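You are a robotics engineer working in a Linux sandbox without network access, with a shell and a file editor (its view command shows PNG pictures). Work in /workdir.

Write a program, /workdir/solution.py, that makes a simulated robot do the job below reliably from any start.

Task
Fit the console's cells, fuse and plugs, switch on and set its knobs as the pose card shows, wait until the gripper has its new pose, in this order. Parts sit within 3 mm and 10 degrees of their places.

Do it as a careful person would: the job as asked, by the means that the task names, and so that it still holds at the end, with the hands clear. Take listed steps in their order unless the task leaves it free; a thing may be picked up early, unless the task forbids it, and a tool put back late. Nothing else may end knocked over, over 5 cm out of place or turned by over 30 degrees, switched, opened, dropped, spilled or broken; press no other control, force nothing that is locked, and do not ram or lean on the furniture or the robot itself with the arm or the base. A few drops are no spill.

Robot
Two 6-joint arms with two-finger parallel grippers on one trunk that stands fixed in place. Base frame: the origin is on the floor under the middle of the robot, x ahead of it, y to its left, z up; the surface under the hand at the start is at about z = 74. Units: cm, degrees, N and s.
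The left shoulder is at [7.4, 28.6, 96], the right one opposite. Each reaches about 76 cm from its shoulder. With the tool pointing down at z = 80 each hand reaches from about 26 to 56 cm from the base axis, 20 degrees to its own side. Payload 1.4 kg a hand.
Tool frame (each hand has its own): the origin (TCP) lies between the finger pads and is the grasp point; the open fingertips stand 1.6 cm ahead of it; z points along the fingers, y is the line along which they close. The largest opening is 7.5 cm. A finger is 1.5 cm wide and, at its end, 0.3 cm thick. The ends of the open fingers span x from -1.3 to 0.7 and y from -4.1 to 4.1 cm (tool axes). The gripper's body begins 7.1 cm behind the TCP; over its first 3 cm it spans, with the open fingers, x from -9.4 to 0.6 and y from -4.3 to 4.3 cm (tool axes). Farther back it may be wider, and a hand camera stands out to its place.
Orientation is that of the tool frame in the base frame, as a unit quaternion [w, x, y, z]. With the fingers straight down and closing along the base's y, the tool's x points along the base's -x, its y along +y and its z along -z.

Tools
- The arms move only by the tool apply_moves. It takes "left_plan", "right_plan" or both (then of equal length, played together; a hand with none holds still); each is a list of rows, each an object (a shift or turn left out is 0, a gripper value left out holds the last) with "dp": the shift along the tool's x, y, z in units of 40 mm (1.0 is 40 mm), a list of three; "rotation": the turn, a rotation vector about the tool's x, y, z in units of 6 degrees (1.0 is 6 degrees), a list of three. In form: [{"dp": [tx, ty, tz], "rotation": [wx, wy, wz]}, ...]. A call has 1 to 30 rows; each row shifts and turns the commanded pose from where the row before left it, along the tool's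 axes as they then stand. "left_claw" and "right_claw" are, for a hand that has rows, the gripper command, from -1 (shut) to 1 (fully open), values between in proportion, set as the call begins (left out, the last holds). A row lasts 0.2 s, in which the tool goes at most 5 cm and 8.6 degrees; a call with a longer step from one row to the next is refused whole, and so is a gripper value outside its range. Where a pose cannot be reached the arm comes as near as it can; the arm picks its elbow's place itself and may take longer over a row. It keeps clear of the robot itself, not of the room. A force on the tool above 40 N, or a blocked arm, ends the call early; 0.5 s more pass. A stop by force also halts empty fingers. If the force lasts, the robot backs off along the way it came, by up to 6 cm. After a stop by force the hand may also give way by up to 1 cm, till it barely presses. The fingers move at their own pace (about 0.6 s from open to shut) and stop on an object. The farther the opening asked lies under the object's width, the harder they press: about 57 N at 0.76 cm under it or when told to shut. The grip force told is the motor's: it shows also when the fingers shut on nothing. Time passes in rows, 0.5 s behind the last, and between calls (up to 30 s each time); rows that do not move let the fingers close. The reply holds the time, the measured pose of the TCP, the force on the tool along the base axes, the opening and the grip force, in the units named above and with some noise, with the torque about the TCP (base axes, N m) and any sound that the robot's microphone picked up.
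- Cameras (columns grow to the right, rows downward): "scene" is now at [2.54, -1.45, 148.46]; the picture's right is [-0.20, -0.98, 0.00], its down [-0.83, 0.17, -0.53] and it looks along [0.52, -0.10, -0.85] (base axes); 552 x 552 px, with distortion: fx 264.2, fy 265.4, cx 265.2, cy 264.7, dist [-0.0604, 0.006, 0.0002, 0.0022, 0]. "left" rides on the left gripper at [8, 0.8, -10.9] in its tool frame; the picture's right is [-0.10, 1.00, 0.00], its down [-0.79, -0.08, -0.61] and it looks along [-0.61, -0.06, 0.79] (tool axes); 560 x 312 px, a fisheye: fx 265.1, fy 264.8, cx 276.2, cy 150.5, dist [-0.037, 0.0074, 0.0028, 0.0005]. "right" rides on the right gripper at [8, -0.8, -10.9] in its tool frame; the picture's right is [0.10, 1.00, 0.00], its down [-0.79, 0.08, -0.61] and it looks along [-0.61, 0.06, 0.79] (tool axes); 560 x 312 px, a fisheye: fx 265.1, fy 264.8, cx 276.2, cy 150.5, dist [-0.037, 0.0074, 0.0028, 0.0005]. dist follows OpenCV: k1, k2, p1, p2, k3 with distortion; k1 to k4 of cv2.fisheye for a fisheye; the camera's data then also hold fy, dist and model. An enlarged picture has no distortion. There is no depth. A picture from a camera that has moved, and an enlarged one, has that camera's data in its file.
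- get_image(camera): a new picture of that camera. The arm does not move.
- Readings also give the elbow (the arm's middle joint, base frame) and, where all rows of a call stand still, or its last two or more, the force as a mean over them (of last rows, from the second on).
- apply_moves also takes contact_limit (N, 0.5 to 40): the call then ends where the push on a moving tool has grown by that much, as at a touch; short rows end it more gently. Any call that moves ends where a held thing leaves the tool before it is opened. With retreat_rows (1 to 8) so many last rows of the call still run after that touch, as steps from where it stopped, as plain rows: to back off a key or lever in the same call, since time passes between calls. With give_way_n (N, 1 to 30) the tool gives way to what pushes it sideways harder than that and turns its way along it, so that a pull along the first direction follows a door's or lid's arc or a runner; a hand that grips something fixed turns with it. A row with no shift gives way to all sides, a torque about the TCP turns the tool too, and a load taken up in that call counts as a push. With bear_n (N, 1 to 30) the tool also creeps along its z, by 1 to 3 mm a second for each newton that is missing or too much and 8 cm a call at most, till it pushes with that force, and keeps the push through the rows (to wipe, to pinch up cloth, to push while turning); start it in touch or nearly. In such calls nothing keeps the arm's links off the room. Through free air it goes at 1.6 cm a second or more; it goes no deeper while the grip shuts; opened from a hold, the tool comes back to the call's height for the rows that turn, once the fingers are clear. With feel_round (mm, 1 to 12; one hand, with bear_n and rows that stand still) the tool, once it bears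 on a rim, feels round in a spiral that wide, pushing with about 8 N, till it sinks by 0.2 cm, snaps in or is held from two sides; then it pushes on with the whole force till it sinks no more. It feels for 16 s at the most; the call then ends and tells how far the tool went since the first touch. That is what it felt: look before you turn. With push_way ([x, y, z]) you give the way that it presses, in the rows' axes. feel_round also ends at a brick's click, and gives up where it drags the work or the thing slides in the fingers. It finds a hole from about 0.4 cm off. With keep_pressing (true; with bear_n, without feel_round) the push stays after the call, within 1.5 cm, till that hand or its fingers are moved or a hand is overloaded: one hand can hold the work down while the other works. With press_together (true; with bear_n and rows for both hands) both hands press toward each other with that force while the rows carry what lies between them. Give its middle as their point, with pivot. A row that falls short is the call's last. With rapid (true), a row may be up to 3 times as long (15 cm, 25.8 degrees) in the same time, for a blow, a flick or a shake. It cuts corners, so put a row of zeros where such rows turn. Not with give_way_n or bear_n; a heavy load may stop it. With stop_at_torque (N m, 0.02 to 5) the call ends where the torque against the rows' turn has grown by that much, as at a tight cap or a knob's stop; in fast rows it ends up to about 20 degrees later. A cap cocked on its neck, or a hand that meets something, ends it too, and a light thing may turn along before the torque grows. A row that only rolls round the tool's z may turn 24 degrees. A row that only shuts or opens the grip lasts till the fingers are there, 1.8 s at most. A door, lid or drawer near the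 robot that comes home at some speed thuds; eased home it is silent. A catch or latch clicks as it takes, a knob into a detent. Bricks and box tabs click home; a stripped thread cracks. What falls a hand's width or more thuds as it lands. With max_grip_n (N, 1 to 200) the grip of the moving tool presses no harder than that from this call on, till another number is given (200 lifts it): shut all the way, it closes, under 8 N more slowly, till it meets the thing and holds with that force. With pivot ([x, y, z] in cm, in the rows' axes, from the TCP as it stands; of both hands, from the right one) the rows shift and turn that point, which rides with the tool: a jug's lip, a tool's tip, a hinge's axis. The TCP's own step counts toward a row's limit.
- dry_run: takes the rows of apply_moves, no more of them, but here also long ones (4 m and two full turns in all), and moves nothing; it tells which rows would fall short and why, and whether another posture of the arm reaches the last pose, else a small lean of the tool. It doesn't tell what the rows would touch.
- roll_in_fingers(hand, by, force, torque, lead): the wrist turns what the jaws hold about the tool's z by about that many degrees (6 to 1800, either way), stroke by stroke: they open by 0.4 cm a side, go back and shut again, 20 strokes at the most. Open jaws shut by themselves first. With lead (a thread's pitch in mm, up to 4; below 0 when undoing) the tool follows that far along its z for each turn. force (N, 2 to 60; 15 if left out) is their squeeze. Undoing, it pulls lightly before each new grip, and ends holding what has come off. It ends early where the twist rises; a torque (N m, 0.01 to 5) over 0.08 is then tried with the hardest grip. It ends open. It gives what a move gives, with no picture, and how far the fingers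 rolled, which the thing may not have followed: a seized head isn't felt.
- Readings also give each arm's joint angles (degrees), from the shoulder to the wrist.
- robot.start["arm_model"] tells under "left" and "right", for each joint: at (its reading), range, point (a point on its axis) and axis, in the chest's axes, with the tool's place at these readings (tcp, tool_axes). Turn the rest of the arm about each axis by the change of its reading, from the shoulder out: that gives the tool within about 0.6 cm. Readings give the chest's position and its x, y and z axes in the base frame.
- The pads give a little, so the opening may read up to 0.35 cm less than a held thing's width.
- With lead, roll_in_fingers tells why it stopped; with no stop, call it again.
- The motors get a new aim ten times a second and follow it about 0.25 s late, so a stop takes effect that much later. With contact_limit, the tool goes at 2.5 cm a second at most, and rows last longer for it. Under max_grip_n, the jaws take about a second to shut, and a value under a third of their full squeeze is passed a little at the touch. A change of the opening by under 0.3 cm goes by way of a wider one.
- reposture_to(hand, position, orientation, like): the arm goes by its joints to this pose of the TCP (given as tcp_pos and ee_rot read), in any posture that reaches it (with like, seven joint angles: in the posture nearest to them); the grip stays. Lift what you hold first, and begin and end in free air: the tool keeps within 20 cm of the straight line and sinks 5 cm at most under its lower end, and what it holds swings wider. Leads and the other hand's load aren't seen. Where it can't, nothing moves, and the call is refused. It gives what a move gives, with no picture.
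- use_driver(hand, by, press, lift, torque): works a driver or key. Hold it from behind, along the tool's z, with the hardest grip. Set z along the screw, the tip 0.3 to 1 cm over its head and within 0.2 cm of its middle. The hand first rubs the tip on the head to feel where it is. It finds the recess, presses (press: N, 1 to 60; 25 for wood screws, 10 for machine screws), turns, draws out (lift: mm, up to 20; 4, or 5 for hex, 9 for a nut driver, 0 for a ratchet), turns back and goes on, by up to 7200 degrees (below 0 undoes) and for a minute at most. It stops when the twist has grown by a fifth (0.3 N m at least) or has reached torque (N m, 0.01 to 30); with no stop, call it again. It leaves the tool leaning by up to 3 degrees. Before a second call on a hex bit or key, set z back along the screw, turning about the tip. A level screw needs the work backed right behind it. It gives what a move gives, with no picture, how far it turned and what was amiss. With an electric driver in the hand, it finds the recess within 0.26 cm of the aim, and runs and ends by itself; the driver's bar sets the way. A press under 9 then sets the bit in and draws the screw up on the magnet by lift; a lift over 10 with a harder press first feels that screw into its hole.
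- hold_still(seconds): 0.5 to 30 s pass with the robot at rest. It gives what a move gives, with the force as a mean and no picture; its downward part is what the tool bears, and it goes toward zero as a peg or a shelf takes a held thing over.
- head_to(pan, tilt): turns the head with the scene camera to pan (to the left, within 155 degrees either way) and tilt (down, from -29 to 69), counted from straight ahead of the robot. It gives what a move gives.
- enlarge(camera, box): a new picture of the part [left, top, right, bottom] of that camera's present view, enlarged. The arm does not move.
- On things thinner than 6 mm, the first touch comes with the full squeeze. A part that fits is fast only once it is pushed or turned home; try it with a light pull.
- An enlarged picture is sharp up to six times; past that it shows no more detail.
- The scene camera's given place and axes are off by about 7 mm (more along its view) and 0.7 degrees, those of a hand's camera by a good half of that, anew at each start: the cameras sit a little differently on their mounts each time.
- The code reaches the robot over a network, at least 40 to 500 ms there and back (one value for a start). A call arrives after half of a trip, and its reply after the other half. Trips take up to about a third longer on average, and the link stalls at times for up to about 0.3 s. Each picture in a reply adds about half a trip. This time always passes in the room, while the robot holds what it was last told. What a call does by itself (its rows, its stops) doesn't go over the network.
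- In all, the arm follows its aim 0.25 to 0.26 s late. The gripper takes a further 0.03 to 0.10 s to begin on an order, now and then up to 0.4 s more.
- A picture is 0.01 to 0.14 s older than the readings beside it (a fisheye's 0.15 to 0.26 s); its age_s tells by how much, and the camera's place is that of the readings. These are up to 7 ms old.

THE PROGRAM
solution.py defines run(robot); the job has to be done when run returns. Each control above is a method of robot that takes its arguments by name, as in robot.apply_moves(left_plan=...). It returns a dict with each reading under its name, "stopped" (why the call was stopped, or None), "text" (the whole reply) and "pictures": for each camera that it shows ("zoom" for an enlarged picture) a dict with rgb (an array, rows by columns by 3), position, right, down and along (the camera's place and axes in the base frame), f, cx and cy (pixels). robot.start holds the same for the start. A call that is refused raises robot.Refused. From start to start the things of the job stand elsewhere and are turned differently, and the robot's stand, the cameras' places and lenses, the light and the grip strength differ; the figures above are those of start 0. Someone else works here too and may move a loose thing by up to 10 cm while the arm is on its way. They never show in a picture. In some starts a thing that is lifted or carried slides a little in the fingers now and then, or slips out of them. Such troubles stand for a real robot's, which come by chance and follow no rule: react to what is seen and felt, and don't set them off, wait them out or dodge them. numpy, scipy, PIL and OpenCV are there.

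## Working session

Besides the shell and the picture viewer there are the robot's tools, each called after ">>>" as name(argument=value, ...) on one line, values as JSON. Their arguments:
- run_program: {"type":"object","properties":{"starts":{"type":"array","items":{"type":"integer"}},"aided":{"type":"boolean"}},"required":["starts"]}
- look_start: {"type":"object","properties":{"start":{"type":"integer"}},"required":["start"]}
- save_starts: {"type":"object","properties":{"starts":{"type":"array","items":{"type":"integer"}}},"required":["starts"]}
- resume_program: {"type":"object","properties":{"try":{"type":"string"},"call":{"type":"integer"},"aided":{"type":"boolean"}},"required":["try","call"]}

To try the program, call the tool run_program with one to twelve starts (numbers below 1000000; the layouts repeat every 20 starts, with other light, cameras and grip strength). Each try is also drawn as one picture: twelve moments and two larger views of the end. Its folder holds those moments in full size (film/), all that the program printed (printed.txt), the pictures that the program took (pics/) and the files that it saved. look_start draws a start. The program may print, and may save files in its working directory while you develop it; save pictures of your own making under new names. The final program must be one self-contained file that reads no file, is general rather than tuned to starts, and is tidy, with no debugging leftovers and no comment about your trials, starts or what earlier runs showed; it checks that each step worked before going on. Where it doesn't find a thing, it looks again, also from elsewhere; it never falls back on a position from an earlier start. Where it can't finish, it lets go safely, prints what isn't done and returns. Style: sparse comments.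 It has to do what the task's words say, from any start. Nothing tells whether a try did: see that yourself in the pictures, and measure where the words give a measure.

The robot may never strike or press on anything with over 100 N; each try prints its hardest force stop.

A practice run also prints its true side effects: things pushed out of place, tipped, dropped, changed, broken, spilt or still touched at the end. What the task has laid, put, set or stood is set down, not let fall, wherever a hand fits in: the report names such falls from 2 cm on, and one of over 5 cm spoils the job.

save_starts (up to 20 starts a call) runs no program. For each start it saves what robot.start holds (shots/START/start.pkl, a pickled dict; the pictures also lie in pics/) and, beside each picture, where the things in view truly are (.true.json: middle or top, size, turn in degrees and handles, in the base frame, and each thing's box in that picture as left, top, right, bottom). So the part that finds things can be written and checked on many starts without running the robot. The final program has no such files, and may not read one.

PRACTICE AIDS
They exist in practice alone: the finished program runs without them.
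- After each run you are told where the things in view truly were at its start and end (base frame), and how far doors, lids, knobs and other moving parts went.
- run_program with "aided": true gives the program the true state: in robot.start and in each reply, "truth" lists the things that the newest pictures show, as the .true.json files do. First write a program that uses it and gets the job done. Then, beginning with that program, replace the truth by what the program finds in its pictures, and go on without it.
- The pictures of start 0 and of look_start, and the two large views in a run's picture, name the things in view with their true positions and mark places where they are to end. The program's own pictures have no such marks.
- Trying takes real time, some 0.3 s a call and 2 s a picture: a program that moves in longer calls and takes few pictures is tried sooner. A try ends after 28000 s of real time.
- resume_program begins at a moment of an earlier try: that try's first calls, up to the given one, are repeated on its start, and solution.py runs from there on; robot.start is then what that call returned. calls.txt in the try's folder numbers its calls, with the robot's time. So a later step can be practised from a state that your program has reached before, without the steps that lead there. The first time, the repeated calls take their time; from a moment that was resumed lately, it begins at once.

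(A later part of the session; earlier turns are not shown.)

```bash
cd /workdir && cat src/c_parts.py
```

```text
# ---------------------------------------------------------------- loose parts

# How a part may lie otherwise than thought: on the table, and between the fingers.
STANDING = np.diag([.4, .4, .003, 2e-4, 2e-4, .2]) ** 2
SLIDING = np.diag([.003, .003, .3, 2e-4, 2e-4, 2e-4]) ** 2


def tint(colour):
    """A measure of how much pixels are of one colour, also under a sheen."""
    hue, strict, full = dict(green=(108, .7, .2), blue=(218, .7, .2)).get(colour, (HUE[colour] + 3, 1.5, .33))
    phase = np.radians(hue - np.array([0, 120, 240]))

    def member(rgb):
        logs = np.log(rgb + .03) / 1.5 ** .5
        return ramp(logs @ np.cos(phase) - strict * np.abs(logs @ np.sin(phase)), .03, full)
    return member


def rounded(centre, size, r):
    return np.concatenate([block(centre, np.array(size) - 2 * r * np.array(cut))
                           for cut in ((0, 1, 1), (1, 0, 1), (1, 1, 0), (.42, .42, .42))])


def crosses(eye, points, corners):
    """Which lines from eye to points pass through the upright box round corners."""
    ends = (np.array([corners.min(0) - .1, corners.max(0) + .1])[:, None] - eye) / (points - eye + 1e-9)
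    return np.maximum(ends.min(0).max(1), 0) < np.minimum(ends.max(0).min(1), 1)


class Part:
    """A loose part at the pose T.

    On its stand it is at the height rest. Over its seat it meets the rim at the height entry, and is in line below sunk.
    """

    def __init__(self, name, colour, T):
        self.name, self.T, self.member, self.astray = name, T, tint(colour), False

    def recheck(self, view, T, cov, tolerance, others=()):
        """The pose T in the camera's frame, or one near it that fits clearly better; and the share of edges that fit."""
        def matches(T):
            points, normals, seen, tried = self.edges(view, T, tolerance + 1, others)
            return (np.abs(((seen - view.project(T, points)) * normals).sum(1)) < tolerance).sum(), max(tried, 1)

        other = self.fit(view, T, cov, .8, others).T
        (old, tried), (new, retried) = matches(T), matches(other)
        log('    recheck', self.name, old, tried, new, retried, gap(np.eye(4), inv(T) @ other) * (1, 1, 1, 57, 57, 57))  # DBG
        return (other, new / retried) if new > 1.2 * old + 5 and new > .55 * retried else (T, old / tried)

    def fills(self, view, seat):
        """Whether a view shows its colour all over the place that it would take in a seat."""
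        inside = view.cover(view.T @ seat, [self.coloured], 0) > view.hidden
        return (self.member(view.rgb[inside]) > .5).sum() > .75 * inside.sum()

    def fit(self, view, T, cov, reach=.5, others=()):
        """Its outline in a view, near the pose T in the camera's frame."""
        first = max(4, int(reach * view.f / T[2, 3]))
        return Fit(view, lambda *args: self.edges(*args, others), T, np.eye(4), cov, (first, first // 2, 3, 2))

    def edges(self, view, T, reach, others=()):
        found = []
        for points, normals, member, keep in self.lines(view, T):
            for other in others:
                if other is not self and norm(other.T[:3, 3] - self.T[:3, 3]) < 10:
                    between = inv(other.T) @ self.T
                    keep = keep & ~crosses((between @ inv(T))[:3, 3], apply(between, points), other.shape)
            found.append(locate(view, T, reach, points, normals, member, keep))
        return joined(found)

    def lines(self, view, T):
        return [(*contour(view, T, self.shape), self.member, True)]


class Cell(Part):
    """Origin in its middle, x toward its orange end."""
    thickness, rest, entry, sunk = 1.4, -2.3, 1.15, .8
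    flat, band = MAT_Z + .7, .85
    shape, coloured = rod(-2.49, 2.36, .695), rod(band, 2.36, .695)
    solids, posts = [shape], block((0, 0, -.2), (3.8, 1.9, 0))

    def __init__(self, T):
        super().__init__('cell', 'orange', T)

    def grips(self, lean):
        """Close to the console, a lean lifts the fingers' sloping backs clear of it."""
        least = 12 if self.astray and on_console(self.T, 6) else 0
        return [grip_pose((0, 0, -.35), azimuth, lean) for azimuth in (180, 0) if least <= lean < 25]

    def lines(self, view, T):
        """The outline of the wrapper and the rims of its orange band; the end faces are mirrors."""
        points, normals = contour(view, T, self.shape)
        x, eye = points[:, 0], inv(T)[:3, 3]
        lines = [(points, normals, self.member, (x > self.band + .1) & (x < 2.3)), (points, normals, darkness, x < self.band - .1)]
        a = np.arctan2(eye[2], eye[1]) + np.linspace(-.9, .9, 20)
        for end, way in ((self.band, -1), (2.36, 1)):
            rim = np.c_[end + 0 * a, .695 * np.cos(a), .695 * np.sin(a)]
            at = view.project(T, rim)
            across = np.gradient(at, axis=0)[:, ::-1] * (1, -1)
            across *= np.sign(((view.project(T, rim + (way * .1, 0, 0)) - at) * across).sum(1))[:, None]
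            lines.append((rim, across / (norm(across, axis=1, keepdims=True) + 1e-9), self.member, True))
        return lines


class Plug(Part):
    """Origin at the tip of its nose, z up its body, y toward its lead."""
    thickness, rest, entry, sunk = 1.2, -3.3, .8, .68
    shape = coloured = rounded((0, 0, 1.785), (1.585, 1.19, 2.01), .09)
    solids = [shape, block((0, 0, .4), (1.2, .7, .8)), block((0, 1.1, 2), (.6, 1, .6))]

    def __init__(self, colour, T):
        super().__init__(colour + ' plug', colour, T)

    def grips(self, lean):
        """The fingertips end just above the boot of the lead."""
        return [grip_pose((0, 0, 1.99), azimuth, lean) @ shift(x=-.1, z=-.44) for azimuth in (180, 0)]


class Fuse(Part):
    """Origin at the tips of its blades, x along it."""
    thickness, rest, entry, sunk = 1.9, -3.35, .6, .65
    shape = coloured = rounded((0, 0, 1.225), (1.9, .46, 1.34), .05)
    solids = [shape, block((0, 0, .3), (1.4, .1, .6))]

    def __init__(self, T):
        super().__init__('fuse', 'amber', T)

    def grips(self, lean):
        return [grip_pose((0, 0, 1.2), azimuth, lean) @ shift(x=-.1) for azimuth in (90, 270)]


class TableMap:
    """The table round the console from above, at one height."""
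    STEP, HALF = .2, (36, 24)

    def __init__(self, view, z):
        rgb, seen = view.from_above(view.T @ shift(z=z), self.HALF, self.STEP)
        self.z, self.layers = z, {c: m * seen for c, m in classes(rgb).items()}

    def place(self, pixel, angle=0):
        return shift(*(np.array(pixel) * self.STEP - self.HALF), self.z) @ turn('z', angle)

    def blobs(self, colour, least, most):
        """The middles of patches of a colour whose area lies between least and most (cm2)."""
        mask = cv2.morphologyEx((self.layers[colour] > .5).astype('u1'), cv2.MORPH_OPEN, np.ones((3, 3), 'u1'))
        _, _, stats, middles = cv2.connectedComponentsWithStats(mask)
        return [self.place(m) for m, area in zip(middles[1:], stats[1:, 4] * self.STEP ** 2) if least < area < most]

    def cells(self):
        """Poses at which an orange end and a dark body lie in a row, best first."""
        size, best, angles = 41, 0, 0
        for angle in range(0, 360, 10):
            def patch(x0, x1, width):
                image = np.zeros((size, size), 'f4')
                fill(image, apply(turn('z', angle), block(((x0 + x1) / 2, 0, 0), (x1 - x0, width, 0)))[:, :2] / self.STEP + size // 2, 1)
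                return image

            def share(layer, kernel):
                return cv2.filter2D(layer.astype('f4'), -1, kernel / kernel.sum())

            orange, dark = self.layers['orange'], self.layers['dark']
            around = share(np.maximum(orange, dark), patch(-3.3, 3.3, 2.8) - patch(-2.8, 2.8, 1.8))
            score = np.minimum(share(orange, patch(1, 2.3, 1)), share(dark, patch(-2.3, .6, 1)) + .2) - around / 2
            angles, best = np.where(score > best, angle, angles), np.maximum(score, best)
        found = []
        while best.max() > .7:
            pixel = cv2.minMaxLoc(best)[3]
            found.append(self.place(pixel, angles[pixel[::-1]]))
            cv2.circle(best, pixel, 10, 0, -1)
        return found


def on_console(T, margin=1):
    return (np.abs(T[:2, 3]) < np.add(PLATE, margin)).all()


def find_parts(view):
    """The loose parts that a view of the table shows beside the console, each with how well its outline fits."""
    guesses = [Cell(T) for T in TableMap(view, Cell.rest).cells()]
    table = TableMap(view, Plug.rest + 1.8)
    guesses += [Plug(c, T @ shift(z=-1.8)) for c in COLOURS for T in table.blobs(c, 1.5, 6)]
    guesses += [Fuse(T @ shift(z=-1.2)) for T in TableMap(view, Fuse.rest + 1.2).blobs('amber', .8, 3.5)]
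    found = []
    for part in guesses:
        if on_console(part.T) or any(isinstance(p, Cell) and norm(gap(p.T, part.T)[:2]) < 2.6 for p, _ in found):
            continue
        tries = [shift(y=y) for y in (0, -.3, .3)] if isinstance(part, Cell) else [turn('z', a) for a in (0, -45, 45, 90)]
        fit = max((part.fit(view, view.T @ part.T @ T, STANDING) for T in tries), key=lambda f: f.share)
        part.T = inv(view.T) @ fit.T
        if not isinstance(part, Cell) and part.T[0, 0] < 0:
            part.T = part.T @ turn('z', 180)
        if fit.share > .55:
            found.append((part, fit.share))
    return found


# ---------------------------------------------------------------- dials

def pointer(view, colour, place):
    """The dial value that a disc's pointer shows, or None. place() takes points of the unit disc to pixels."""
    def sample(points):
        pixels = place(np.dstack([points.real, points.imag]))
        return view.sample(pixels), view.shows(pixels)

    def contrast(rgb):
        return (ground - rgb).sum(2) if colour == 'yellow' else rgb.min(2) - ground.min()

    rgb, seen = sample(np.outer(np.exp(1j * np.radians(np.arange(360))), np.linspace(.35, .8, 10)))
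    if seen.mean() < .6 or np.median(tint(colour)(rgb[seen])) < .5:
        return None
    ground = np.median(rgb[seen], 0)
    odd = gaussian_filter1d(np.median(contrast(rgb) * seen, 1), 4, mode='wrap')
    angle = odd.argmax()
    if odd[angle] < max(.06, 2 * odd[np.abs(wrap(np.arange(360) - angle)) > 35].max()):
        return None
    along, across = np.linspace(.2, .72, 14), np.linspace(-.25, .25, 41)
    rgb, seen = sample((along[:, None] + 1j * across) * np.exp(1j * np.radians(angle)))
    bar = contrast(rgb)
    bar = np.maximum(bar - .5 * bar.max(1, keepdims=True), 1e-9)
    angle += np.degrees(np.arctan(np.polyfit(along, bar @ across / bar.sum(1), 1)[0]))
    return (wrap(90 - angle) + DIAL_ZERO - 90) / DIAL_STEP if seen.all() else None


def dial(view, colour):
    top = view.T @ shift(*KNOBS[colour], KNOB_TOP)
    return pointer(view, colour, lambda p: view.project(top, KNOB_RADIUS * np.dstack([p, 0 * p[..., 0]])))


def disc_rows(view, least):
    """Rows of four like discs in the knobs' colours, the largest first. Each disc is its middle and its spread."""
    layers, discs = classes(view.rgb), {}
    for colour in COLOURS:
        discs[colour] = []
        for border in cv2.findContours((layers[colour] > .5).astype('u1'), cv2.RETR_EXTERNAL, cv2.CHAIN_APPROX_NONE)[0]:
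            m = cv2.moments(cv2.convexHull(border))
            if m['m00'] > least and cv2.contourArea(border) > .6 * m['m00']:
                discs[colour].append((np.array([m['m10'], m['m01']]) / m['m00'],
                                      np.array([[m['mu20'], m['mu11']], [m['mu11'], m['mu02']]]) / m['m00']))
    rows = []
    for row in product(*discs.values()):
        steps = np.diff([middle for middle, _ in row], axis=0)
        sizes = [np.linalg.det(s) ** .25 * 4 for _, s in row]
        pitch = norm(steps.mean(0))
        if np.abs(steps - steps.mean(0)).max() < .2 * pitch and .3 * pitch < min(sizes) and max(sizes) < 1.5 * min(sizes):
            rows.append((pitch, row))
    return [row for _, row in sorted(rows, key=lambda r: -r[0])]


def read_discs(view, row):
    """The values of a row of printed dials; each is made round again, with the row as its level."""
    level, values = row[-1][0] - row[0][0], {}
    for colour, (middle, scatter) in zip(COLOURS, row):
        shape = 2 * np.linalg.cholesky(scatter)
        x, y = np.linalg.solve(shape, level)
        axes = shape @ np.array([[x, y], [y, -x]]) / np.hypot(x, y)
        values[colour] = pointer(view, colour, lambda p: p @ axes.T + middle)
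    return values
```

```bash
cd /workdir && cat src/d_hand.py
```

```text
# ---------------------------------------------------------------- arms

class Chain:
    """The kinematics of one arm, in the base frame."""

    def __init__(self, model, chest):
        self.joints = np.flatnonzero(norm(model['axis'], axis=1) > .5)
        axes = np.array(model['axis'])[self.joints]
        self.axes = axes / norm(axes, axis=1, keepdims=True)
        self.points = np.array(model['point'])[self.joints] + chest
        self.zero = np.radians(model['at'])[self.joints]
        self.low, self.high = np.radians(model['range'])[self.joints].T + np.radians([[3], [-3]])
        self.tool = frame(Rotation.from_matrix(np.transpose(model['tool_axes'])).as_matrix(), model['tcp'] + chest)

    def forward(self, q):
        """The tool's pose and Jacobian."""
        T, axes, points = np.eye(4), [], []
        for axis, point, R in zip(self.axes, self.points, rot(self.axes * (q - self.zero)[:, None])):
            axes.append(T[:3, :3] @ axis)
            points.append(apply(T, point))
            T = T @ frame(R, point - R @ point)
        T = T @ self.tool
        return T, np.c_[np.cross(axes, T[:3, 3] - points), axes].T

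    def solve(self, T, q, stiff=20, bent=35):
        """The joint angles nearest to pose T, and by how much they miss it (a radian counts as stiff cm).

        The elbow stays bent by so many degrees: nearly straight, the arm follows poorly.
        """
        weight, low = np.repeat([1, stiff], 3), self.low.copy()
        low[2] = np.radians(bent)
        results = []
        for start in [q] + [np.radians([20, 50, 60, 60, 90, wrist]) for wrist in (-90, 90)]:
            fit = least_squares(lambda q: gap(T, self.forward(q)[0]) * weight, np.clip(start, low, self.high),
                                lambda q: self.forward(q)[1] * weight[:, None], (low, self.high), ftol=1e-3, xtol=1e-5, max_nfev=40)
            results.append((fit.x, norm(fit.fun)))
            if norm(fit.fun) < 1e-2:
                break
        return min(results, key=lambda r: round(r[1], 1))


def grip_pose(tip, azimuth, lean=0):
    """The tool's pose with its fingertips at tip, its camera looking toward azimuth, and leaning that way."""
    return shift(*tip) @ turn('z', azimuth) @ turn('y', 180 - lean) @ shift(z=-TIP)


class Hand:
    """One arm. A Kalman filter learns from its camera how far the true pose lies from the reading."""

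    VIEW = [156, 0, 396, 240]
    FRICTION = np.radians([.24, .76, .52, .36, .28, .36])
    PLAY = np.radians([.12, 0, 0, 0, .04, .08])
    LEAST = np.radians([.04, 1.2, .1, .1, .35, .5])
    STIFFNESS = np.array([8000, 8000, 8000, 1000, 1000, 1000])

    def __init__(self, robot, side, landmarks):
        self.robot, self.side, self.landmarks = robot, side, landmarks
        self.chain = Chain(robot.start['arm_model'][side], np.array(robot.start['chest position']))
        self.console = np.eye(4)
        self.q, self.play = self.chain.zero, np.zeros(6)
        self.state, self.cov = np.zeros(33), np.eye(33)
        self.read(robot.start)
        self.command = self.reading
        camera = robot.start['pictures'][side]
        self.mount = inv(View(camera).told) @ self.reading
        self.part, self.held, self.heard, self.cast = None, np.eye(4), '', np.ones(3, 'f4')
        self.state[12:18] = self.PLAY / np.radians(.12)

    def read(self, reply):
        w, *xyz = reply[self.side + '_ee_rot']
        self.reading = frame(Rotation.from_quat([*xyz, w]).as_matrix(), reply[self.side + '_tcp_pos'])
        self.width = reply[self.side + '_grip_width']
        self.force, self.reply = self.console[:3, :3].T @ reply.get(self.side + '_mean force', reply[self.side + '_force']), reply
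        q = np.radians(reply[self.side + '_joint angles'])[self.chain.joints]
        self.play = np.clip(self.play + (q - self.q) / np.radians(.2), -1, 1)
        kept = self.memory(q)
        self.state, self.cov = kept * self.state, np.outer(kept, kept) * self.cov + np.diag(1 - kept ** 2)
        self.q = q

    def memory(self, q):
        """The last six states are local: they fade as the arm moves."""
        return np.r_[np.ones(27), np.full(6, np.exp(-norm(q - self.q) / .5))]

    def causes(self, q, play):
        """The tool's error per unit of each state: joint offsets, sag, gear play, stand, tool, local rest."""
        T, J = self.chain.forward(q)
        back = T[:3, :3].T
        per_degree = np.r_[back @ J[:3], back @ J[3:]] * np.radians(1)
        return np.c_[per_degree * 2, per_degree * J[2] / 40, per_degree * play * .12, np.r_[back, 0 * back] * .7,
                     spread(.3, .5) ** .5, spread(.15, .3) ** .5]

    @property
    def pose(self):
        return inv(self.console) @ self.reading @ inv(twist(self.causes(self.q, self.play) @ self.state))

    def joints_for(self, pose, stiff=20):
        q = self.q
        for _ in range(2):
            error = self.causes(q, np.zeros(6)) @ (self.memory(q) * self.state)
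            q, miss = self.chain.solve(self.console @ pose @ twist(error), q, stiff)
        return q, miss

    def fingers(self, shape=FINGER):
        return [(shape + (0, self.width / 2, 0)) * (1, s, 1) for s in (1, -1)]

    def picture(self):
        view = View(self.robot.enlarge(camera=self.side, box=self.VIEW)['pictures']['zoom'], self.cast)
        view.hidden = view.cover(self.mount, self.fingers() + [PALM], 4)
        return view

    def look(self):
        """A picture, used to correct the pose where it shows enough of the console."""
        view = self.picture()
        gripper = view.hidden
        if self.part:
            view.hidden = gripper | view.cover(self.mount @ self.held, self.part.solids, 8)
        causes = self.causes(self.q, self.play)
        error, cov = causes @ self.state, causes @ self.cov @ causes.T + spread(.02, .03)
        fit = track_console(view, self.mount, inv(self.reading) @ self.console, cov, error, self.landmarks)
        view.hidden = gripper
        log('    nofit') if not fit else 0  # DBG
        if fit:
            gain = self.cov @ causes.T @ inv(cov)
            self.state = self.state + gain @ (fit.x - error)
            self.cov = self.cov - gain @ cov @ gain.T + gain @ fit.cov @ gain.T
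        view.T = fit.T if fit else self.mount @ inv(self.pose)
        view.balance()
        self.cast = view.cast
        keep(self, view)  # DBG
        return view

    def inspect(self, view):
        """Follows the held part if it has slid down in the fingers."""
        if self.width < self.part.thickness - .45:
            name, self.part = self.part.name, None
            raise Trouble('the %s has slipped out of the fingers' % name)
        view.hidden = view.cover(self.mount, [finger + (0, side * .2, 0) for finger, side in zip(self.fingers(), (1, -1))], 0)
        self.held = inv(self.mount) @ self.part.recheck(view, self.mount @ self.held, SLIDING, 5)[0]

    def send(self, poses, opening=None, **options):
        """Plays commanded poses (base frame, as read); tells why it was stopped, or None."""
        if opening is not None:
            options[self.side + '_claw'] = float(np.clip(opening / 3.75 - 1, -1, 1))
        for first in range(0, len(poses), 30):
            rows, last = [], self.command
            for pose in poses[first:first + 30]:
                step, last = inv(last) @ pose, pose
                rows.append({'dp': (step[:3, 3] / 4).tolist(), 'rotation': (np.degrees(rotvec(step)) / 6).tolist()})
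            self.read(self.robot.apply_moves(**{self.side + '_plan': rows}, **options))
            self.heard += ''.join(line for line in self.reply['text'].splitlines() if line.startswith('heard'))
            self.command = self.reading if self.reply['stopped'] else last
            if self.reply['stopped']:
                return self.reply['stopped']

    def joints(self, T):
        return self.chain.solve(T, self.q, bent=5)[0]

    def drive(self, goals, pace=2.5, rest=0, **options):
        """Commands joint angles in turn, at pace cm a row."""
        q, path = self.joints(self.command), []
        for goal in goals:
            distance = norm(self.chain.forward(goal)[0][:3, 3] - self.chain.forward(q)[0][:3, 3])
            count = 1 + int(max(distance / pace, np.degrees(np.abs(goal - q).max()) / 4, np.degrees(norm(goal - q)) / 5))
            path += [self.chain.forward(q + (goal - q) * k / count)[0] for k in range(1, count + 1)]
            q = goal
        return self.send(path + path[-1:] * rest, **options)

    def reckon(self, way):
        """In free air the joints trail the command by their friction; any more shows that the command lies elsewhere."""
        if norm(self.force) < 4.5 and not self.reply['stopped']:
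            aim = self.joints(self.command)
            lag = aim - self.joints(self.reading)
            odd = lag - np.where(way, way * self.FRICTION, np.clip(lag, -1.5 * self.FRICTION, 1.5 * self.FRICTION))
            self.command = self.chain.forward(aim - .4 * odd)[0]
            log('    odd', np.degrees(odd)) if np.abs(odd).max() > .015 else 0  # DBG

    def go(self, *poses, **options):
        """Goes through poses by the joints, aiming past the last by what friction holds back."""
        goals = [self.joints_for(p, 3)[0] for p in poses]
        last = goals[-1] - ([self.q] + goals)[-2]
        goals[-1] = goals[-1] + np.clip(last, -self.FRICTION, self.FRICTION)
        stopped = self.drive(goals, **options)
        self.reckon(0 * last)
        return stopped

    def bend(self, poses):
        """The least bend of the elbow at these poses, in degrees; 0 if one of them is out of reach."""
        least = 180
        for T in poses:
            q, miss = self.joints_for(T)
            if miss > .05:
                return 0
            least = min(least, np.degrees(q[2]))
        return least

    def travel(self, pose, **options):
        """Goes to a pose over everything that stands on the console, with a look before it comes down."""
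        def lifted(T):
            return shift(z=max(0, (7 if self.part else 5.5) - apply(T, (0, 0, TIP))[2])) @ T

        stopped = self.go(lifted(self.pose), lifted(pose), **options)
        view = self.look()
        if stopped or norm(gap(pose, lifted(pose))) > .01 and self.go(pose):
            raise Trouble('the %s arm was stopped on its way' % self.side)
        return view

    def rise(self, height):
        self.go(shift(z=height / 2) @ self.pose, shift(z=height) @ self.pose)

    def park(self):
        raised = frame(self.reading[:3, :3], (*self.reading[:2, 3], max(90, self.reading[2, 3])))
        aside = frame(np.diag([-1, 1, -1]), (27, 31, 98) if self.side == 'left' else (31, -42, 98))
        self.drive([self.chain.solve(T, self.q, 3)[0] for T in (raised, aside)])

    def grip(self, opening, force=200):
        self.send([self.command] * 2, opening, max_grip_n=force)

    def release(self, room=1):
        self.press(0)
        self.grip(self.width + room)
        self.part = None
        self.rise(3)

    def miss(self, target):
        return gap(self.pose @ self.held, target)

    def jacobian(self, q):
        J = self.chain.forward(q)[1]
        J[:3] += np.cross(J[3:].T, self.reading[:3, :3] @ self.held[:3, 3]).T
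        return np.kron(np.eye(2), self.console[:3, :3].T) @ J

    def nudge(self, step, gain=1):
        """A small step of the frame held. Joints with little to do stay stuck; the others are led past their friction."""
        q = self.joints(self.reading)
        weight = 1 / np.r_[.05, .05, .08, np.radians([.8, .8, 1])]
        J, free = self.jacobian(q) * weight[:, None], np.ones(6, bool)
        change = np.linalg.lstsq(J, step * weight, rcond=None)[0]
        for joint in (1, 4, 5, 0, 2, 3):
            if abs(change[joint]) < self.LEAST[joint]:
                free[joint] = False
                change = np.linalg.lstsq(J * free, step * weight, rcond=None)[0]
        change *= min(1, .1 / (np.abs(change).max() + 1e-9))
        way = np.sign(change) * free
        lead = gain * (change + way * self.FRICTION) + np.abs(way) * (way - self.play) * self.PLAY
        lead = np.where(free, lead, (self.joints(self.command) - q) * .3)
        self.drive([q + lead], .4)
        log('    nudge', np.degrees(change * free), 'err', np.degrees(self.joints(self.reading) - q - change), 'F', self.force)  # DBG
        self.reckon(way)

    def press(self, force):
        """Pushes straight down at the frame held, by asking of each soft joint its share of the force."""
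        q = self.joints(self.reading)
        bend = -force * self.jacobian(q)[2] / self.STIFFNESS
        self.drive([q + bend + .5 * np.clip(bend, -self.FRICTION, self.FRICTION)], 1, rest=2)

    def guide(self, target, within, watch=lambda view: None, leeway=0):
        """Lowers the frame held to target by sight, staying above it till it is in line.

        watch() may give a new target; the height may be off by leeway more. Steps shrink while they overshoot.
        """
        gain, step = 1, np.zeros(3)
        for count in range(16):
            update = watch(self.look())
            target = target if update is None else update
            miss = self.miss(target)
            log('  guide', miss[:3], np.degrees(miss[3:]), round(gain, 2))  # DBG
            gain = max(.5, .75 * gain) if miss[:3] @ step < -.5 * step @ step else min(1, 1.15 * gain)
            miss[2] -= np.clip(miss[2], -leeway, leeway)
            slack = 1 + count / 12
            if max(norm(miss[:2]), abs(miss[2])) < within * slack and np.degrees(norm(miss[3:])) < 2 * slack:
                return
            if norm(self.force) > 8 or self.joints_for(target @ inv(self.held))[1] > 1:
                break
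            miss[2] += max(-.4 * miss[2] * (miss[2] < -.7), min(norm(miss[:2]) - .25, 1.5), 0)
            self.nudge(miss, gain)
            step = miss[:3]
        raise Trouble('the %s hand does not come to its place' % self.side)

    def calibrate(self):
        """Finds where the camera sits from how it sees the open fingertips."""
        self.grip(7.5)
        view = self.picture()
        view.hidden[:] = 0

        def find(view, T, reach):
            outlines = [contour(view, T, tip) for tip in self.fingers(FINGERTIP)]
            return joined(locate(view, T, reach, points, normals, darkness, points[:, 2] > .1) for points, normals in outlines)

        fit = Fit(view, find, self.mount, np.eye(4), spread(.3, .3), (30, 12, 6, 3, 2))
        log('calibrate', fit.x[:3], np.degrees(fit.x[3:]), fit.share)  # DBG
        if fit.share > .75:
            self.mount = fit.T
        return fit.share > .75
```

```bash
cd /workdir && cat src/e_job.py; cat dev/build.sh; cp -r src keep/src_v5
```

```text
# ---------------------------------------------------------------- the job

class Job:
    GLANCES = (0, 55), (-25, 50), (25, 50), (0, 40)
    LOOKOUTS = (20, -8), (20, 3), (12, 5), (3, 5), (10, -15), (-4, -15), (-15, -8)
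    FREE_MAT = (10, -12.5), (4, -12.5), (16, -12), (-2, -12.5)
    TRIES, BEND = 6, 54

    def __init__(self, robot):
        self.robot, self.loose, self.stands, self.tries = robot, [], [], 0
        self.hands = Hand(robot, 'left', self.loose), Hand(robot, 'right', self.loose)
        self.hand = self.head = self.seen = self.card = self.before = None

    def use(self, hand):
        if self.hand not in (None, hand):
            self.hand.park()
        self.hand = hand
        return hand

    def stroke(self, place, angle=0):
        """A hand, a grip and as large a share of a clockwise turn by angle as it can make from there."""
        for share, lean, hand in product((1, 2, 3), range(0, 40, 3), self.hands[::-1]):
            facing = heading(place[:3, 3] - apply(inv(hand.console), hand.chain.points[0]))
            grips = [grip_pose((0, 0, 0), facing + k * angle / share, lean) @ shift(x=-.1) for k in (.5, 0, -.5)]
            if (lean == 0 or abs(angle) / share < 75) and hand.bend([place @ grip for grip in grips]) > self.BEND:
                return hand, grips[0], angle / share
        raise Trouble('a place is out of reach')

    # ------------------------------------------------------------ looking

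    def glance(self, pan, tilt):
        self.robot.head_to(pan=pan, tilt=tilt)
        self.head = View(self.robot.get_image(camera='scene')['pictures']['scene'])

    def enlarge(self, pixels):
        size = int(np.clip(np.ptp(pixels, axis=0).max(), 90, self.head.size.min()))
        corner = np.clip((pixels.min(0) + pixels.max(0) - size) / 2, 0, self.head.size - size).astype(int)
        box = [*corner.tolist(), *(corner + size).tolist()]
        return View(self.robot.enlarge(camera='scene', box=box)['pictures']['zoom'])

    def zoom(self, centre, size, T):
        """The scene camera's view of a block in the frame T (base frame, as that camera tells it)."""
        view = self.enlarge(self.head.project(inv(self.head.told) @ T, block(centre, size)))
        view.T = inv(view.told) @ T
        return view

    def overview(self, centre=(-2, -1, 0), size=(28, 15, 0)):
        self.use(None)
        view = self.zoom(centre, size, self.seen)
        view.balance()
        keep(None, view)  # DBG
        return view

    def clear_view(self):
        for hand in self.hands:
            hand.park()

    def read_card(self):
        """The card's dials are the largest row of four coloured discs in sight."""
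        for pan, tilt in self.GLANCES:
            self.glance(pan, tilt)
            for row in disc_rows(self.head, 60)[:1]:
                middles = np.array([middle for middle, _ in row])
                view = self.enlarge(middles.mean(0) + 1.6 * (middles - middles.mean(0)))
                keep(None, view)  # DBG
                for row in disc_rows(view, 900)[:1]:
                    values = read_discs(view, row)
                    log('card', values)  # DBG
                    if all(v is not None and abs(v - round(v)) < .3 for v in values.values()):
                        self.card = {colour: round(v) for colour, v in values.items()}
                        return
        raise Trouble('the pose card was not read')

    def find_console(self):
        for pan, tilt in self.GLANCES:
            self.glance(pan, tilt)
            for T in search_console(self.head, 78)[:3]:
                view = self.zoom((0, 0, 0), (32, 18, 0), T)
                fit = track_console(view, view.T, np.eye(4), spread(2, 3))
                if fit and fit.hits > 120:
                    self.seen = view.told @ fit.T
                    for hand in self.hands:
                        hand.console = shift(*self.seen[:3, 3]) @ turn('z', heading(self.seen[:, 0]))
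                    self.note(self.overview((2, 0, MAT_Z), (50, 24, 0)))
                    self.stands = [part.T for part in self.loose if isinstance(part, Cell)]
                    return
        raise Trouble('the console was not found')

    def note(self, view, least=.55):
        """Adds the parts that a view shows. A cell that is on none of the stands lies lower, and maybe askew."""
        eye = inv(view.T)[:3, 3]
        for part, share in sorted(find_parts(view), key=lambda found: -found[1]):
            place = part.T[:3, 3]
            if isinstance(part, Cell) and len(self.stands) > 3 and min(norm(T[:3, 3] - place) for T in self.stands) > .7:
                place[:] = eye + (place - eye) * (Cell.flat - eye[2]) / (place[2] - eye[2])
                part.astray = True
            if share > least and all(norm(other.T[:3, 3] - place) > 1.4 for other in self.loose):
                self.loose.append(part)
            log(part.name, part.T[:3, 3], round(heading(part.T[:, 0]), 1), round(share, 2))  # DBG

    def views(self):
        """Views of the table: from the head, closely and widely, then from the hands over it."""
        for size in (50, 24, 0), (70, 44, 0):
            yield self.overview((2, 0, MAT_Z), size), .55
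        for x, y in self.LOOKOUTS:
            hand, grip, _ = self.stroke(shift(x, y, 7))
            yield self.use(hand).travel(shift(x, y, 7) @ grip, opening=7.5), .78

    def find(self, name):
        """A loose part of that name; each new try begins with another, where there are more."""
        views = self.views()
        while not any(part.name == name for part in self.loose):
            view = next(views, None)
            if view is None:
                raise Trouble('no %s is in sight' % name)
            self.note(*view)
        parts = sorted((p for p in self.loose if p.name == name), key=lambda p: (p.T[0, 0] < .5, p.T[1, 3]))
        return parts[self.tries % len(parts)]

    def calibrate(self):
        for hand, x in zip(self.hands, (-8, 8)):
            self.use(hand).travel(grip_pose((x, -13, 8), 90), opening=7.5)
            for place in ((x, -16, 2), (x / 2, -15, 4), (x, -12, 4), (x, -16, 6)):
                hand.go(grip_pose(place, 90))
                hand.look()
                if hand.calibrate():
                    break
            else:
                raise Trouble('the %s camera does not show its fingertips' % hand.side)

    # ------------------------------------------------------------ fitting parts

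    def plan(self, part, start, end):
        """A hand and a grip that bring a part from start to end: the most upright one that keeps the elbow well bent."""
        most, best = 0, None
        for lean in range(0, 43, 3):
            for hand, grip in product(self.hands[::-1], part.grips(lean)):
                bend = hand.bend([end @ grip, start @ grip, shift(z=1.5) @ end @ grip])
                if bend > self.BEND:
                    return hand, grip
                if bend > most:
                    most, best = bend, (hand, grip)
        return best

    def take(self, part, hand, grip):
        def watch(view):
            T, share = part.recheck(view, view.T @ part.T, STANDING, 5 if part.astray else 2, self.loose)
            if share < .4:
                raise Trouble('the %s is not where it was' % part.name)
            part.T = inv(view.T) @ T
            return part.T

        TAG[0] = 'take'; log('== take', part.name, hand.side, 'lean', round(np.degrees(np.arccos(min(1, -grip[2, 2])))))  # DBG
        self.use(hand).held = inv(grip)
        hand.travel(shift(z=2.5) @ part.T @ grip, opening=part.thickness + 1.3)
        hand.guide(part.T, .3 if part.astray else .15, watch)
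        hand.grip(0)
        if abs(hand.width + .1 - part.thickness) > .25:
            raise Trouble('the %s was not gripped' % part.name)
        TAG[0] = 'grasp'  # DBG
        hand.look()
        off = gap(np.eye(4), inv(hand.pose) @ part.T @ grip @ shift(z=TIP))
        hand.part, hand.held = part, twist(off * (1, 0, 1, 0, 1, 0)) @ shift(z=-TIP) @ inv(grip)
        log('held off', off * (1, 1, 1, 57, 57, 57) - (0, 0, TIP, 0, 0, 0), 'width', hand.width)  # DBG
        self.loose.remove(part)
        hand.rise(4)
        TAG[0] = 'lifted'  # DBG
        hand.inspect(hand.look())

    def lower(self, target, entry, till):
        """Brings the held part over target, then down to the height till above it, or to a light touch."""
        hand = self.hand
        TAG[0] = 'over'  # DBG
        hand.travel(shift(z=entry + 2) @ target @ inv(hand.held))
        hand.guide(shift(z=entry + .5) @ target, .13, hand.inspect, leeway=.2)
        TAG[0] = 'down'  # DBG
        for _ in range(5):
            miss = hand.miss(target)
            miss[2] = max(miss[2] - .1, -.45)
            hand.nudge(miss)
            hand.look()
            log('  down', hand.miss(target) * (1, 1, 1, 57, 57, 57), hand.force)  # DBG
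            if hand.force[2] > 2.5 or -hand.miss(target)[2] < till:
                break

    def place(self, target, entry, till, settle):
        """Lowers the held part and lets go once settle() finds it in place. Each new go aims nearer or farther."""
        hand, part = self.hand, self.hand.part
        ahead = -(target @ inv(hand.held))[:3, 0] * (1, 1, 0)
        for aside in (0, 0, .15, -.15, 0, .25, -.25, .4, -.4):
            hand.heard = ''
            try:
                self.lower(shift(*aside * ahead / norm(ahead)) @ target, entry, till)
                if settle():
                    return hand.release()
            except Trouble:
                log('  go failed')  # DBG
                if not hand.part:
                    raise
            hand.press(0)
            hand.rise(2)
        raise Trouble('the %s does not go to its place' % part.name)

    def set_down(self, target, entry):
        hand, part = self.hand, self.hand.part

        def rests():
            hand.press(2)
            part.T = shift(*(hand.pose @ hand.held)[:2, 3], target[2, 3]) @ frame(target[:3, :3])
            return -hand.miss(target)[2] < (1 if part.astray else .35)

        self.place(target, entry, .1, rests)
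        self.loose.append(part)

    def insert(self, seat):
        """Presses the held part home, which it tells by a snap."""
        hand, part = self.hand, self.hand.part

        def snaps():
            TAG[0] = 'press'  # DBG
            for force in (6, 12, 18):
                miss = hand.miss(seat)
                if 'snap' in hand.heard or norm(miss[:2]) > .55 or force > 6 and -miss[2] > part.sunk:
                    break
                hand.press(force)
                hand.look()
                log('  press', force, hand.miss(seat) * (1, 1, 1, 57, 57, 57), hand.force)  # DBG
            if 'snap' in hand.heard:
                hand.press(12)
            return 'snap' in hand.heard

        self.place(seat, part.entry, part.entry - .2, snaps)

    def roomiest(self, cell):
        """The spot along a cell at which the fingers keep clearest of the console and the stands' posts."""
        x, y, z = apply(inv(cell.T), np.concatenate([PRINT[0]] + [apply(T, Cell.posts) for T in self.stands])).T
        spots = np.roll((0, .7, -.7, 1.3, -1.3), self.tries)
        return shift(min(spots, key=lambda spot: np.maximum(1.15 + .7 * z - abs(x - spot), 0) @ (abs(y) < 2.2)))

    def lay_flat(self, cell, seat):
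        """Lays a cell on the free mat, to take it anew: that levels it, and gives a quarter of a turn end for end."""
        spot = self.roomiest(cell)
        for (x, y), angle in product(self.FREE_MAT, (90, -90, 0)):
            rest = shift(x, y, Cell.flat) @ turn('z', angle)
            if all(norm(gap(p.T, rest)[:2]) > 6 for p in self.loose if p is not cell) and self.plan(cell, rest, seat):
                way = self.plan(cell, cell.T @ spot, rest @ spot)
                if way:
                    self.take(cell, way[0], spot @ way[1])
                    self.set_down(rest, 1 if cell.astray else .3)
                    cell.astray = False
                    return

    def fit(self, name, seat):
        part = self.find(name)
        way = self.plan(part, part.T, seat)
        if isinstance(part, Cell) and (not way or part.astray or self.tries > 1):
            self.lay_flat(part, seat)
            way = self.plan(part, part.T, seat)
        if not way:
            raise Trouble('the %s is out of reach' % name)
        self.take(part, *way)
        self.insert(seat)
        TAG[0] = 'after'  # DBG
        if not (part.fills(self.hand.look(), seat) or part.fills(self.overview((0, 2, 0), (30, 12, 0)), seat)):
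            raise Trouble('the %s has not stayed in its seat' % name)

    # ------------------------------------------------------------ controls

    def bench(self):
        """The bench with the trainer arm in grey, without the console."""
        view = self.overview((-10, 5, 0), (70, 40, 20))
        grey = cv2.GaussianBlur(view.rgb.mean(2), (0, 0), 1.5)
        return grey / np.median(grey) * (view.cover(view.T, [block((0, 0, 1), (30, 15, 4))]) == 0)

    def switch_on(self):
        """Presses the ON end of the rocker with the shut fingers, till it clicks or is felt to lie low."""
        if self.before is None:
            self.before = self.bench()
        spot = shift(SWITCH[0], SWITCH[1] + .8, .9)
        hand, grip, _ = self.stroke(spot)
        self.use(hand).held, hand.heard = inv(grip), ''
        TAG[0] = 'switch'; log('== switch')  # DBG
        hand.travel(shift(z=2.5) @ spot @ grip, opening=0)
        hand.guide(shift(z=.5) @ spot, .15)
        for height in (.1, -.2):
            hand.nudge(hand.miss(shift(z=height) @ spot))
            hand.look()
            log('  down', hand.miss(spot), hand.force)  # DBG
        for force in (3, 6, 9, 12):
            if 'click' in hand.heard or norm(hand.miss(spot)[:2]) > .5:
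                break
            hand.press(force)
            hand.look()
            log('  press', hand.miss(spot), hand.force)  # DBG
        if 'click' not in hand.heard and not (hand.miss(spot)[2] > .2 and norm(hand.miss(spot)[:2]) < .5):
            raise Trouble('the switch has not gone over')
        hand.press(0)
        hand.rise(3)

    def turn_knob(self, colour, angle):
        """One stroke toward that angle; gives the value that the dial then shows."""
        knob = shift(*KNOBS[colour], KNOB_TOP - 1)
        hand, grip, angle = self.stroke(knob, angle)
        TAG[0] = 'knob ' + colour; log('== knob', colour, hand.side, angle, 'lean', round(np.degrees(np.arccos(min(1, -grip[2, 2])))))  # DBG
        self.use(hand).held = inv(grip)
        hand.travel(shift(z=2.5) @ knob @ grip, opening=4)
        hand.guide(knob, .2)
        hand.grip(0, force=25)
        if abs(hand.width - 2 * KNOB_RADIUS) > .3:
            raise Trouble('the %s knob was not gripped' % colour)
        start = inv(knob) @ hand.pose
        hand.go(*[knob @ turn('z', -a) @ start for a in np.linspace(0, angle, 2 + int(abs(angle) / 8))[1:]])
        log('  turned', hand.width, hand.force, hand.miss(knob) * (1, 1, 1, 57, 57, 57))  # DBG
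        hand.release(1.5)
        return dial(hand.look(), colour)

    def set_knobs(self):
        """Turns each knob that is off its mark, till one look shows all four right."""
        for _ in range(4):
            view = self.overview((-2, -2, 0), (28, 14, 0))
            values = {colour: dial(view, colour) for colour in COLOURS}
            log('dials', values)  # DBG
            if all(value is not None and abs(value - self.card[c]) < .2 for c, value in values.items()):
                return
            for colour, value in values.items():
                if value is None:
                    value = self.turn_knob(colour, 0)
                for _ in range(5):
                    if value is not None and abs(value - self.card[colour]) > .13:
                        value = self.turn_knob(colour, (self.card[colour] - value) * DIAL_STEP)
                        log('  reads', value)  # DBG
        raise Trouble('the knobs do not all show the values on the card')

    def wait(self):
        """Waits till the trainer arm has left its old pose and has been still for some time."""
        def changed(a, b):
            return (np.abs(a - b) > .17).sum()

        last, calm = self.bench(), 0
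        for _ in range(15):
            self.robot.hold_still(seconds=3)
            now = self.bench()
            log('wait', changed(now, last), changed(now, self.before))  # DBG
            last, calm = now, calm + 1 if changed(now, last) < 10 else 0
            if calm >= 3 and changed(now, self.before) > 150:
                return
        raise Trouble('the trainer arm has not come to rest in a new pose')

    # ------------------------------------------------------------ the whole

    def steps(self):
        return ([('clearing the view', self.clear_view), ('reading the card', self.read_card),
                 ('finding the console', self.find_console), ('checking the hand cameras', self.calibrate)]
                + [('cell %d' % (i + 1), partial(self.fit, 'cell', shift(*bay, .85))) for i, bay in enumerate(BAYS)]
                + [('fuse', partial(self.fit, 'fuse', shift(*HOLDER, .1)))]
                + [(c + ' plug', partial(self.fit, c + ' plug', shift(*SOCKETS[c], .1))) for c in COLOURS]
                + [('switch', self.switch_on), ('knobs', self.set_knobs), ('waiting for the new pose', self.wait)])

    def back_off(self):
        """Puts back what the hand holds, by touch if not by sight, and lifts the hand clear."""
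        hand = self.hand
        if hand and hand.part:
            place = hand.part.T
            try:
                self.set_down(place, .9)
            except Trouble:
                if hand.part:
                    hand.go(shift(z=2) @ place @ inv(hand.held), place @ inv(hand.held), contact_limit=8)
        if hand:
            hand.release()

    def persist(self, step):
        for self.tries in range(self.TRIES):
            try:
                return step()
            except Trouble as trouble:
                if self.tries == self.TRIES - 1:
                    raise
                print('Trying again:', trouble)
                self.back_off()
                self.loose.clear()


def run(robot):
    job = Job(robot)
    steps = job.steps()
    try:
        while steps:
            job.persist(steps[0][1])
            steps.pop(0)
        print('Done.')
    except Exception as error:
        log(__import__('traceback').format_exc())  # DBG
        print('Stopped: %s. Not done: %s.' % (error, ', '.join(name for name, _ in steps)))
        with suppress(Exception):
            job.back_off()
            job.use(None)
#!/bin/sh
# no argument: the final program; else a debug build with dev/$1.py appended
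cd /workdir
if [ -n "$1" ]; then cat src/[a-y]_*.py dev/tail.py dev/$1.py > solution.py; else cat src/[a-y]_*.py | grep -v '# DBG$' > solution.py; fi
python3 -m py_compile solution.py
```

```bash
cd /workdir && cat dev/dbg.py dev/tail.py dev/full.py dev/xa.py; ls runs/024_start13; grep -n "Trying\|== take\|^cell" runs/024_start13/log.txt | head -80
```

```text
import sys,glob,json,pickle,time
sys.path.insert(0,'/workdir/dev')
exec(''.join(open(f).read() for f in sorted(glob.glob('/workdir/src/[a-y]_*.py'))))
np.set_printoptions(precision=2,suppress=True,linewidth=170)
TK=frame(np.c_[np.array([-1,-1,0])/2**.5,np.array([1,-1,0])/2**.5,[0,0,1]],[49.1,-6.0,78.3])
def loadpic(run,n,kind='zoom'):
    f=glob.glob('/workdir/runs/%03d_*/pics/%03d_%s.png'%(run,n,kind))[0]
    p=json.load(open(f[:-3]+'json'));p['rgb']=cv2.imread(f)[...,::-1].copy();return p
def show(v,k=1,gam=.7):
    im=(255*np.clip(v.rgb*.9,0,1)**gam).astype('u1')[...,::-1]
    return cv2.resize(im,None,fx=k,fy=k,interpolation=cv2.INTER_CUBIC)
def hull(im,v,T,S,k=1,col=(255,255,0)):
    for P in S:
        if apply(T,P)[:,2].min()>1: cv2.polylines(im,[cv2.convexHull(np.round(((v.project(T,P)+.5)*k-.5)*8).astype('i4'))],True,col,1,cv2.LINE_AA,3)
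def dots(im,v,T,find,k=1,reach=2):
    P,n,x,_=find(v,T,reach);r=((x-v.project(T,P))*n).sum(1)
    for p,e in zip(x,r): cv2.circle(im,tuple(int(a) for a in np.round((p+.5)*k-.5)),1,(0,255,0) if abs(e)<.8 else (255,0,255),-1)
def label(im,s): im=np.ascontiguousarray(im);cv2.putText(im,str(s),(3,14),0,.5,(255,0,255));return im
def sheet(ims,cols,path='/workdir/pics/m.png',scale=1):
    ims=[cv2.resize(np.ascontiguousarray(i),None,fx=scale,fy=scale,interpolation=cv2.INTER_AREA) for i in ims]
    h=max(i.shape[0] for i in ims);w=max(i.shape[1] for i in ims)
    M=np.zeros((h*((len(ims)+cols-1)//cols),w*min(cols,len(ims)),3),'u1')
    for k,i in enumerate(ims):M[k//cols*h:k//cols*h+i.shape[0],k%cols*w:k%cols*w+i.shape[1]]=i
    cv2.imwrite(path,M)
def log(*a): print(*a)
def keep(*a): pass
def loadlog(n): return pickle.load(open(glob.glob('/workdir/runs/%03d_*/log.pkl'%n)[0],'rb'))
def mk(l):
    v=View(l['pic']);v.T=l['T']
    if l['side']: v.hidden=v.cover(l['mount'],[(FINGER+(0,l['width']/2,0))*(1,s,1) for s in(1,-1)]+[PALM],4)
    if v.T is not None: v.balance()
    return v
def loadlog(n,s=None): return pickle.load(open(glob.glob('/workdir/runs/%03d_start%s/log.pkl'%(n,'*' if s is None else s))[0],'rb'))
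def mkpart(name,T=np.eye(4)): return Cell(T) if name=='cell' else Fuse(T) if name=='fuse' else Plug(name.split()[0],T)
def overlay(l,i='',k=1,crop=None):
    v=mk(l);im=show(v,k)
    if v.T is not None:
        hull(im,v,v.T,[s for _,s in SOLIDS]+[block((0,0,0),(29,14.4,0))],k,(255,255,0))
        for n,T in l['loose'] or []: hull(im,v,v.T@T,mkpart(n).solids,k,(0,255,0))
    if l['part']: hull(im,v,l['mount']@l['held'],mkpart(l['part']).solids,k,(255,0,255))
    if crop: im=im[crop[1]*k:crop[3]*k,crop[0]*k:crop[2]*k]
    return label(im,'%s %s %s'%(i,l['tag'],l['n']))


# ======== debug tail
import pickle
np.set_printoptions(precision=2,suppress=True,linewidth=170)
LOG=[]
class Spy:
    def __init__(s,robot): s._r=robot;s.start=robot.start;s.Refused=robot.Refused;s.n=0;s.t=0;s.pics=[]
    def __getattr__(s,name):
        f=getattr(s._r,name)
        def call(**kw):
            r=f(**kw);s.n+=1;s.t=r.get('time',s.t)
            if name=='enlarge':
                s.pics.append(r['pictures']['zoom'])
                if 'heard' in r['text'] or s.n<6: log('   >> enlarge',s.n,repr(r['text']))
            else:
                odd=[l for l in r['text'].split('\n') if not l.startswith(('time','left','right','chest','head','stops so'))]
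                if odd or r['stopped']: log('   >> call',s.n,name,r['stopped'] or '',odd)
            return r
        return call
def dump(name='log.pkl'): pickle.dump(LOG,open(name,'wb'));open('log.txt','w').write('\n'.join(LINES)+'\n')
LINES=[]
def log(*a): LINES.append(' '.join(map(str,a)))
_print=print
def print(*a): log(*a);_print(*a)
TAG=['']
def keep(hand,view):
    LOG.append(dict(tag=TAG[0],n=SPY[0].n,pic=SPY[0].pics.pop(),T=view.T,side=hand and hand.side,mount=hand and hand.mount,width=hand and hand.width,pose=hand and hand.pose,reading=hand and hand.reading,command=hand and hand.command,held=hand and hand.held,part=hand and hand.part and hand.part.name,loose=hand and [(p.name,p.T) for p in hand.landmarks]))
SPY=[None]
def spied(main):
    def run(robot):
        SPY[0]=Spy(robot)
        try: main(SPY[0])
        finally: dump()
    return run
run=spied(run)
def misplace(robot):
    job=Job(robot);steps=job.steps()
    for s in steps[:4]: job.persist(s[1])
    x=robot.start['left_tcp_pos'][0]
    cells=sorted((p for p in job.loose if p.name=='cell'),key=lambda p:p.T[1,3])
    plan=([(8,0,0,-.4),(-3.3,0,0,0),(8.7,0,0,-.4),(-1.9,0,0,0)] if x<27.12 else [(-3.6,0,0,0),(9.7,0,0,-.4),(-2.6,0,0,0),(2.6,0,0,0)] if x<27.25
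          else [(-1.2,0,0,0),(-4.1,0,0,.3),(3.5,0,0,0),(4.6,0,0,0)])
    for cell,(dx,dy,a,dz) in zip(cells,plan):
        target=shift(dx,dy,dz+.35)@cell.T@turn('z',a)
        hand,grip=job.plan(cell,cell.T,target)
        job.take(cell,hand,grip_pose((0,0,-.35),180 if cell.T[0,0]>0 else 0,12))
        job.lower(target,.5,.1);job.hand.release()
    job.loose.clear()
    for s in steps[4:8]:
        try: job.persist(s[1]);print(s[0],'done')
        except Trouble as t: print(s[0],'not done',t);job.back_off()
    job.overview((2,0,MAT_Z),(50,24,0))
run=spied(misplace)
calls.txt
film
film.png
log.pkl
log.txt
pics
printed.txt
solution.py
10:cell [21.54  7.58 -2.3 ] -0.0 0.81
11:cell [21.54 -5.92 -2.3 ] -0.0 0.81
12:cell [21.47  3.08 -2.3 ] 179.8 0.8
13:cell [21.54 -1.42 -2.3 ] -0.1 0.8
16:== take cell right lean 12
50:== take cell right lean 12
81:== take cell right lean 12
115:== take cell right lean 12
156:cell [17.79 -5.79 -2.7 ] 1.7 0.84
157:cell [24.29  7.67 -2.7 ] -5.5 0.8
158:cell [18.77  3.28 -2.7 ] -175.7 0.76
159:cell [31.18 -1.55 -2.7 ] -6.1 0.72
160:== take cell right lean 12
192:== take cell right lean 6
231:Trying again: the right hand does not come to its place
236:cell [ 10.88 -11.92  -2.7 ] 89.8 0.9
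238:cell [24.28  7.66 -2.7 ] -5.5 0.79
239:cell [18.76  3.27 -2.7 ] -175.7 0.76
240:cell [31.18 -1.56 -2.7 ] -6.0 0.7
241:== take cell right lean 0
282:== take cell right lean 6
316:cell 1 done
317:== take cell right lean 0
344:== take cell right lean 3
377:cell 2 done
378:== take cell right lean 12
409:== take cell right lean 0
444:cell 3 done
445:== take cell right lean 12
492:== take cell right lean 0
526:cell 4 done
```

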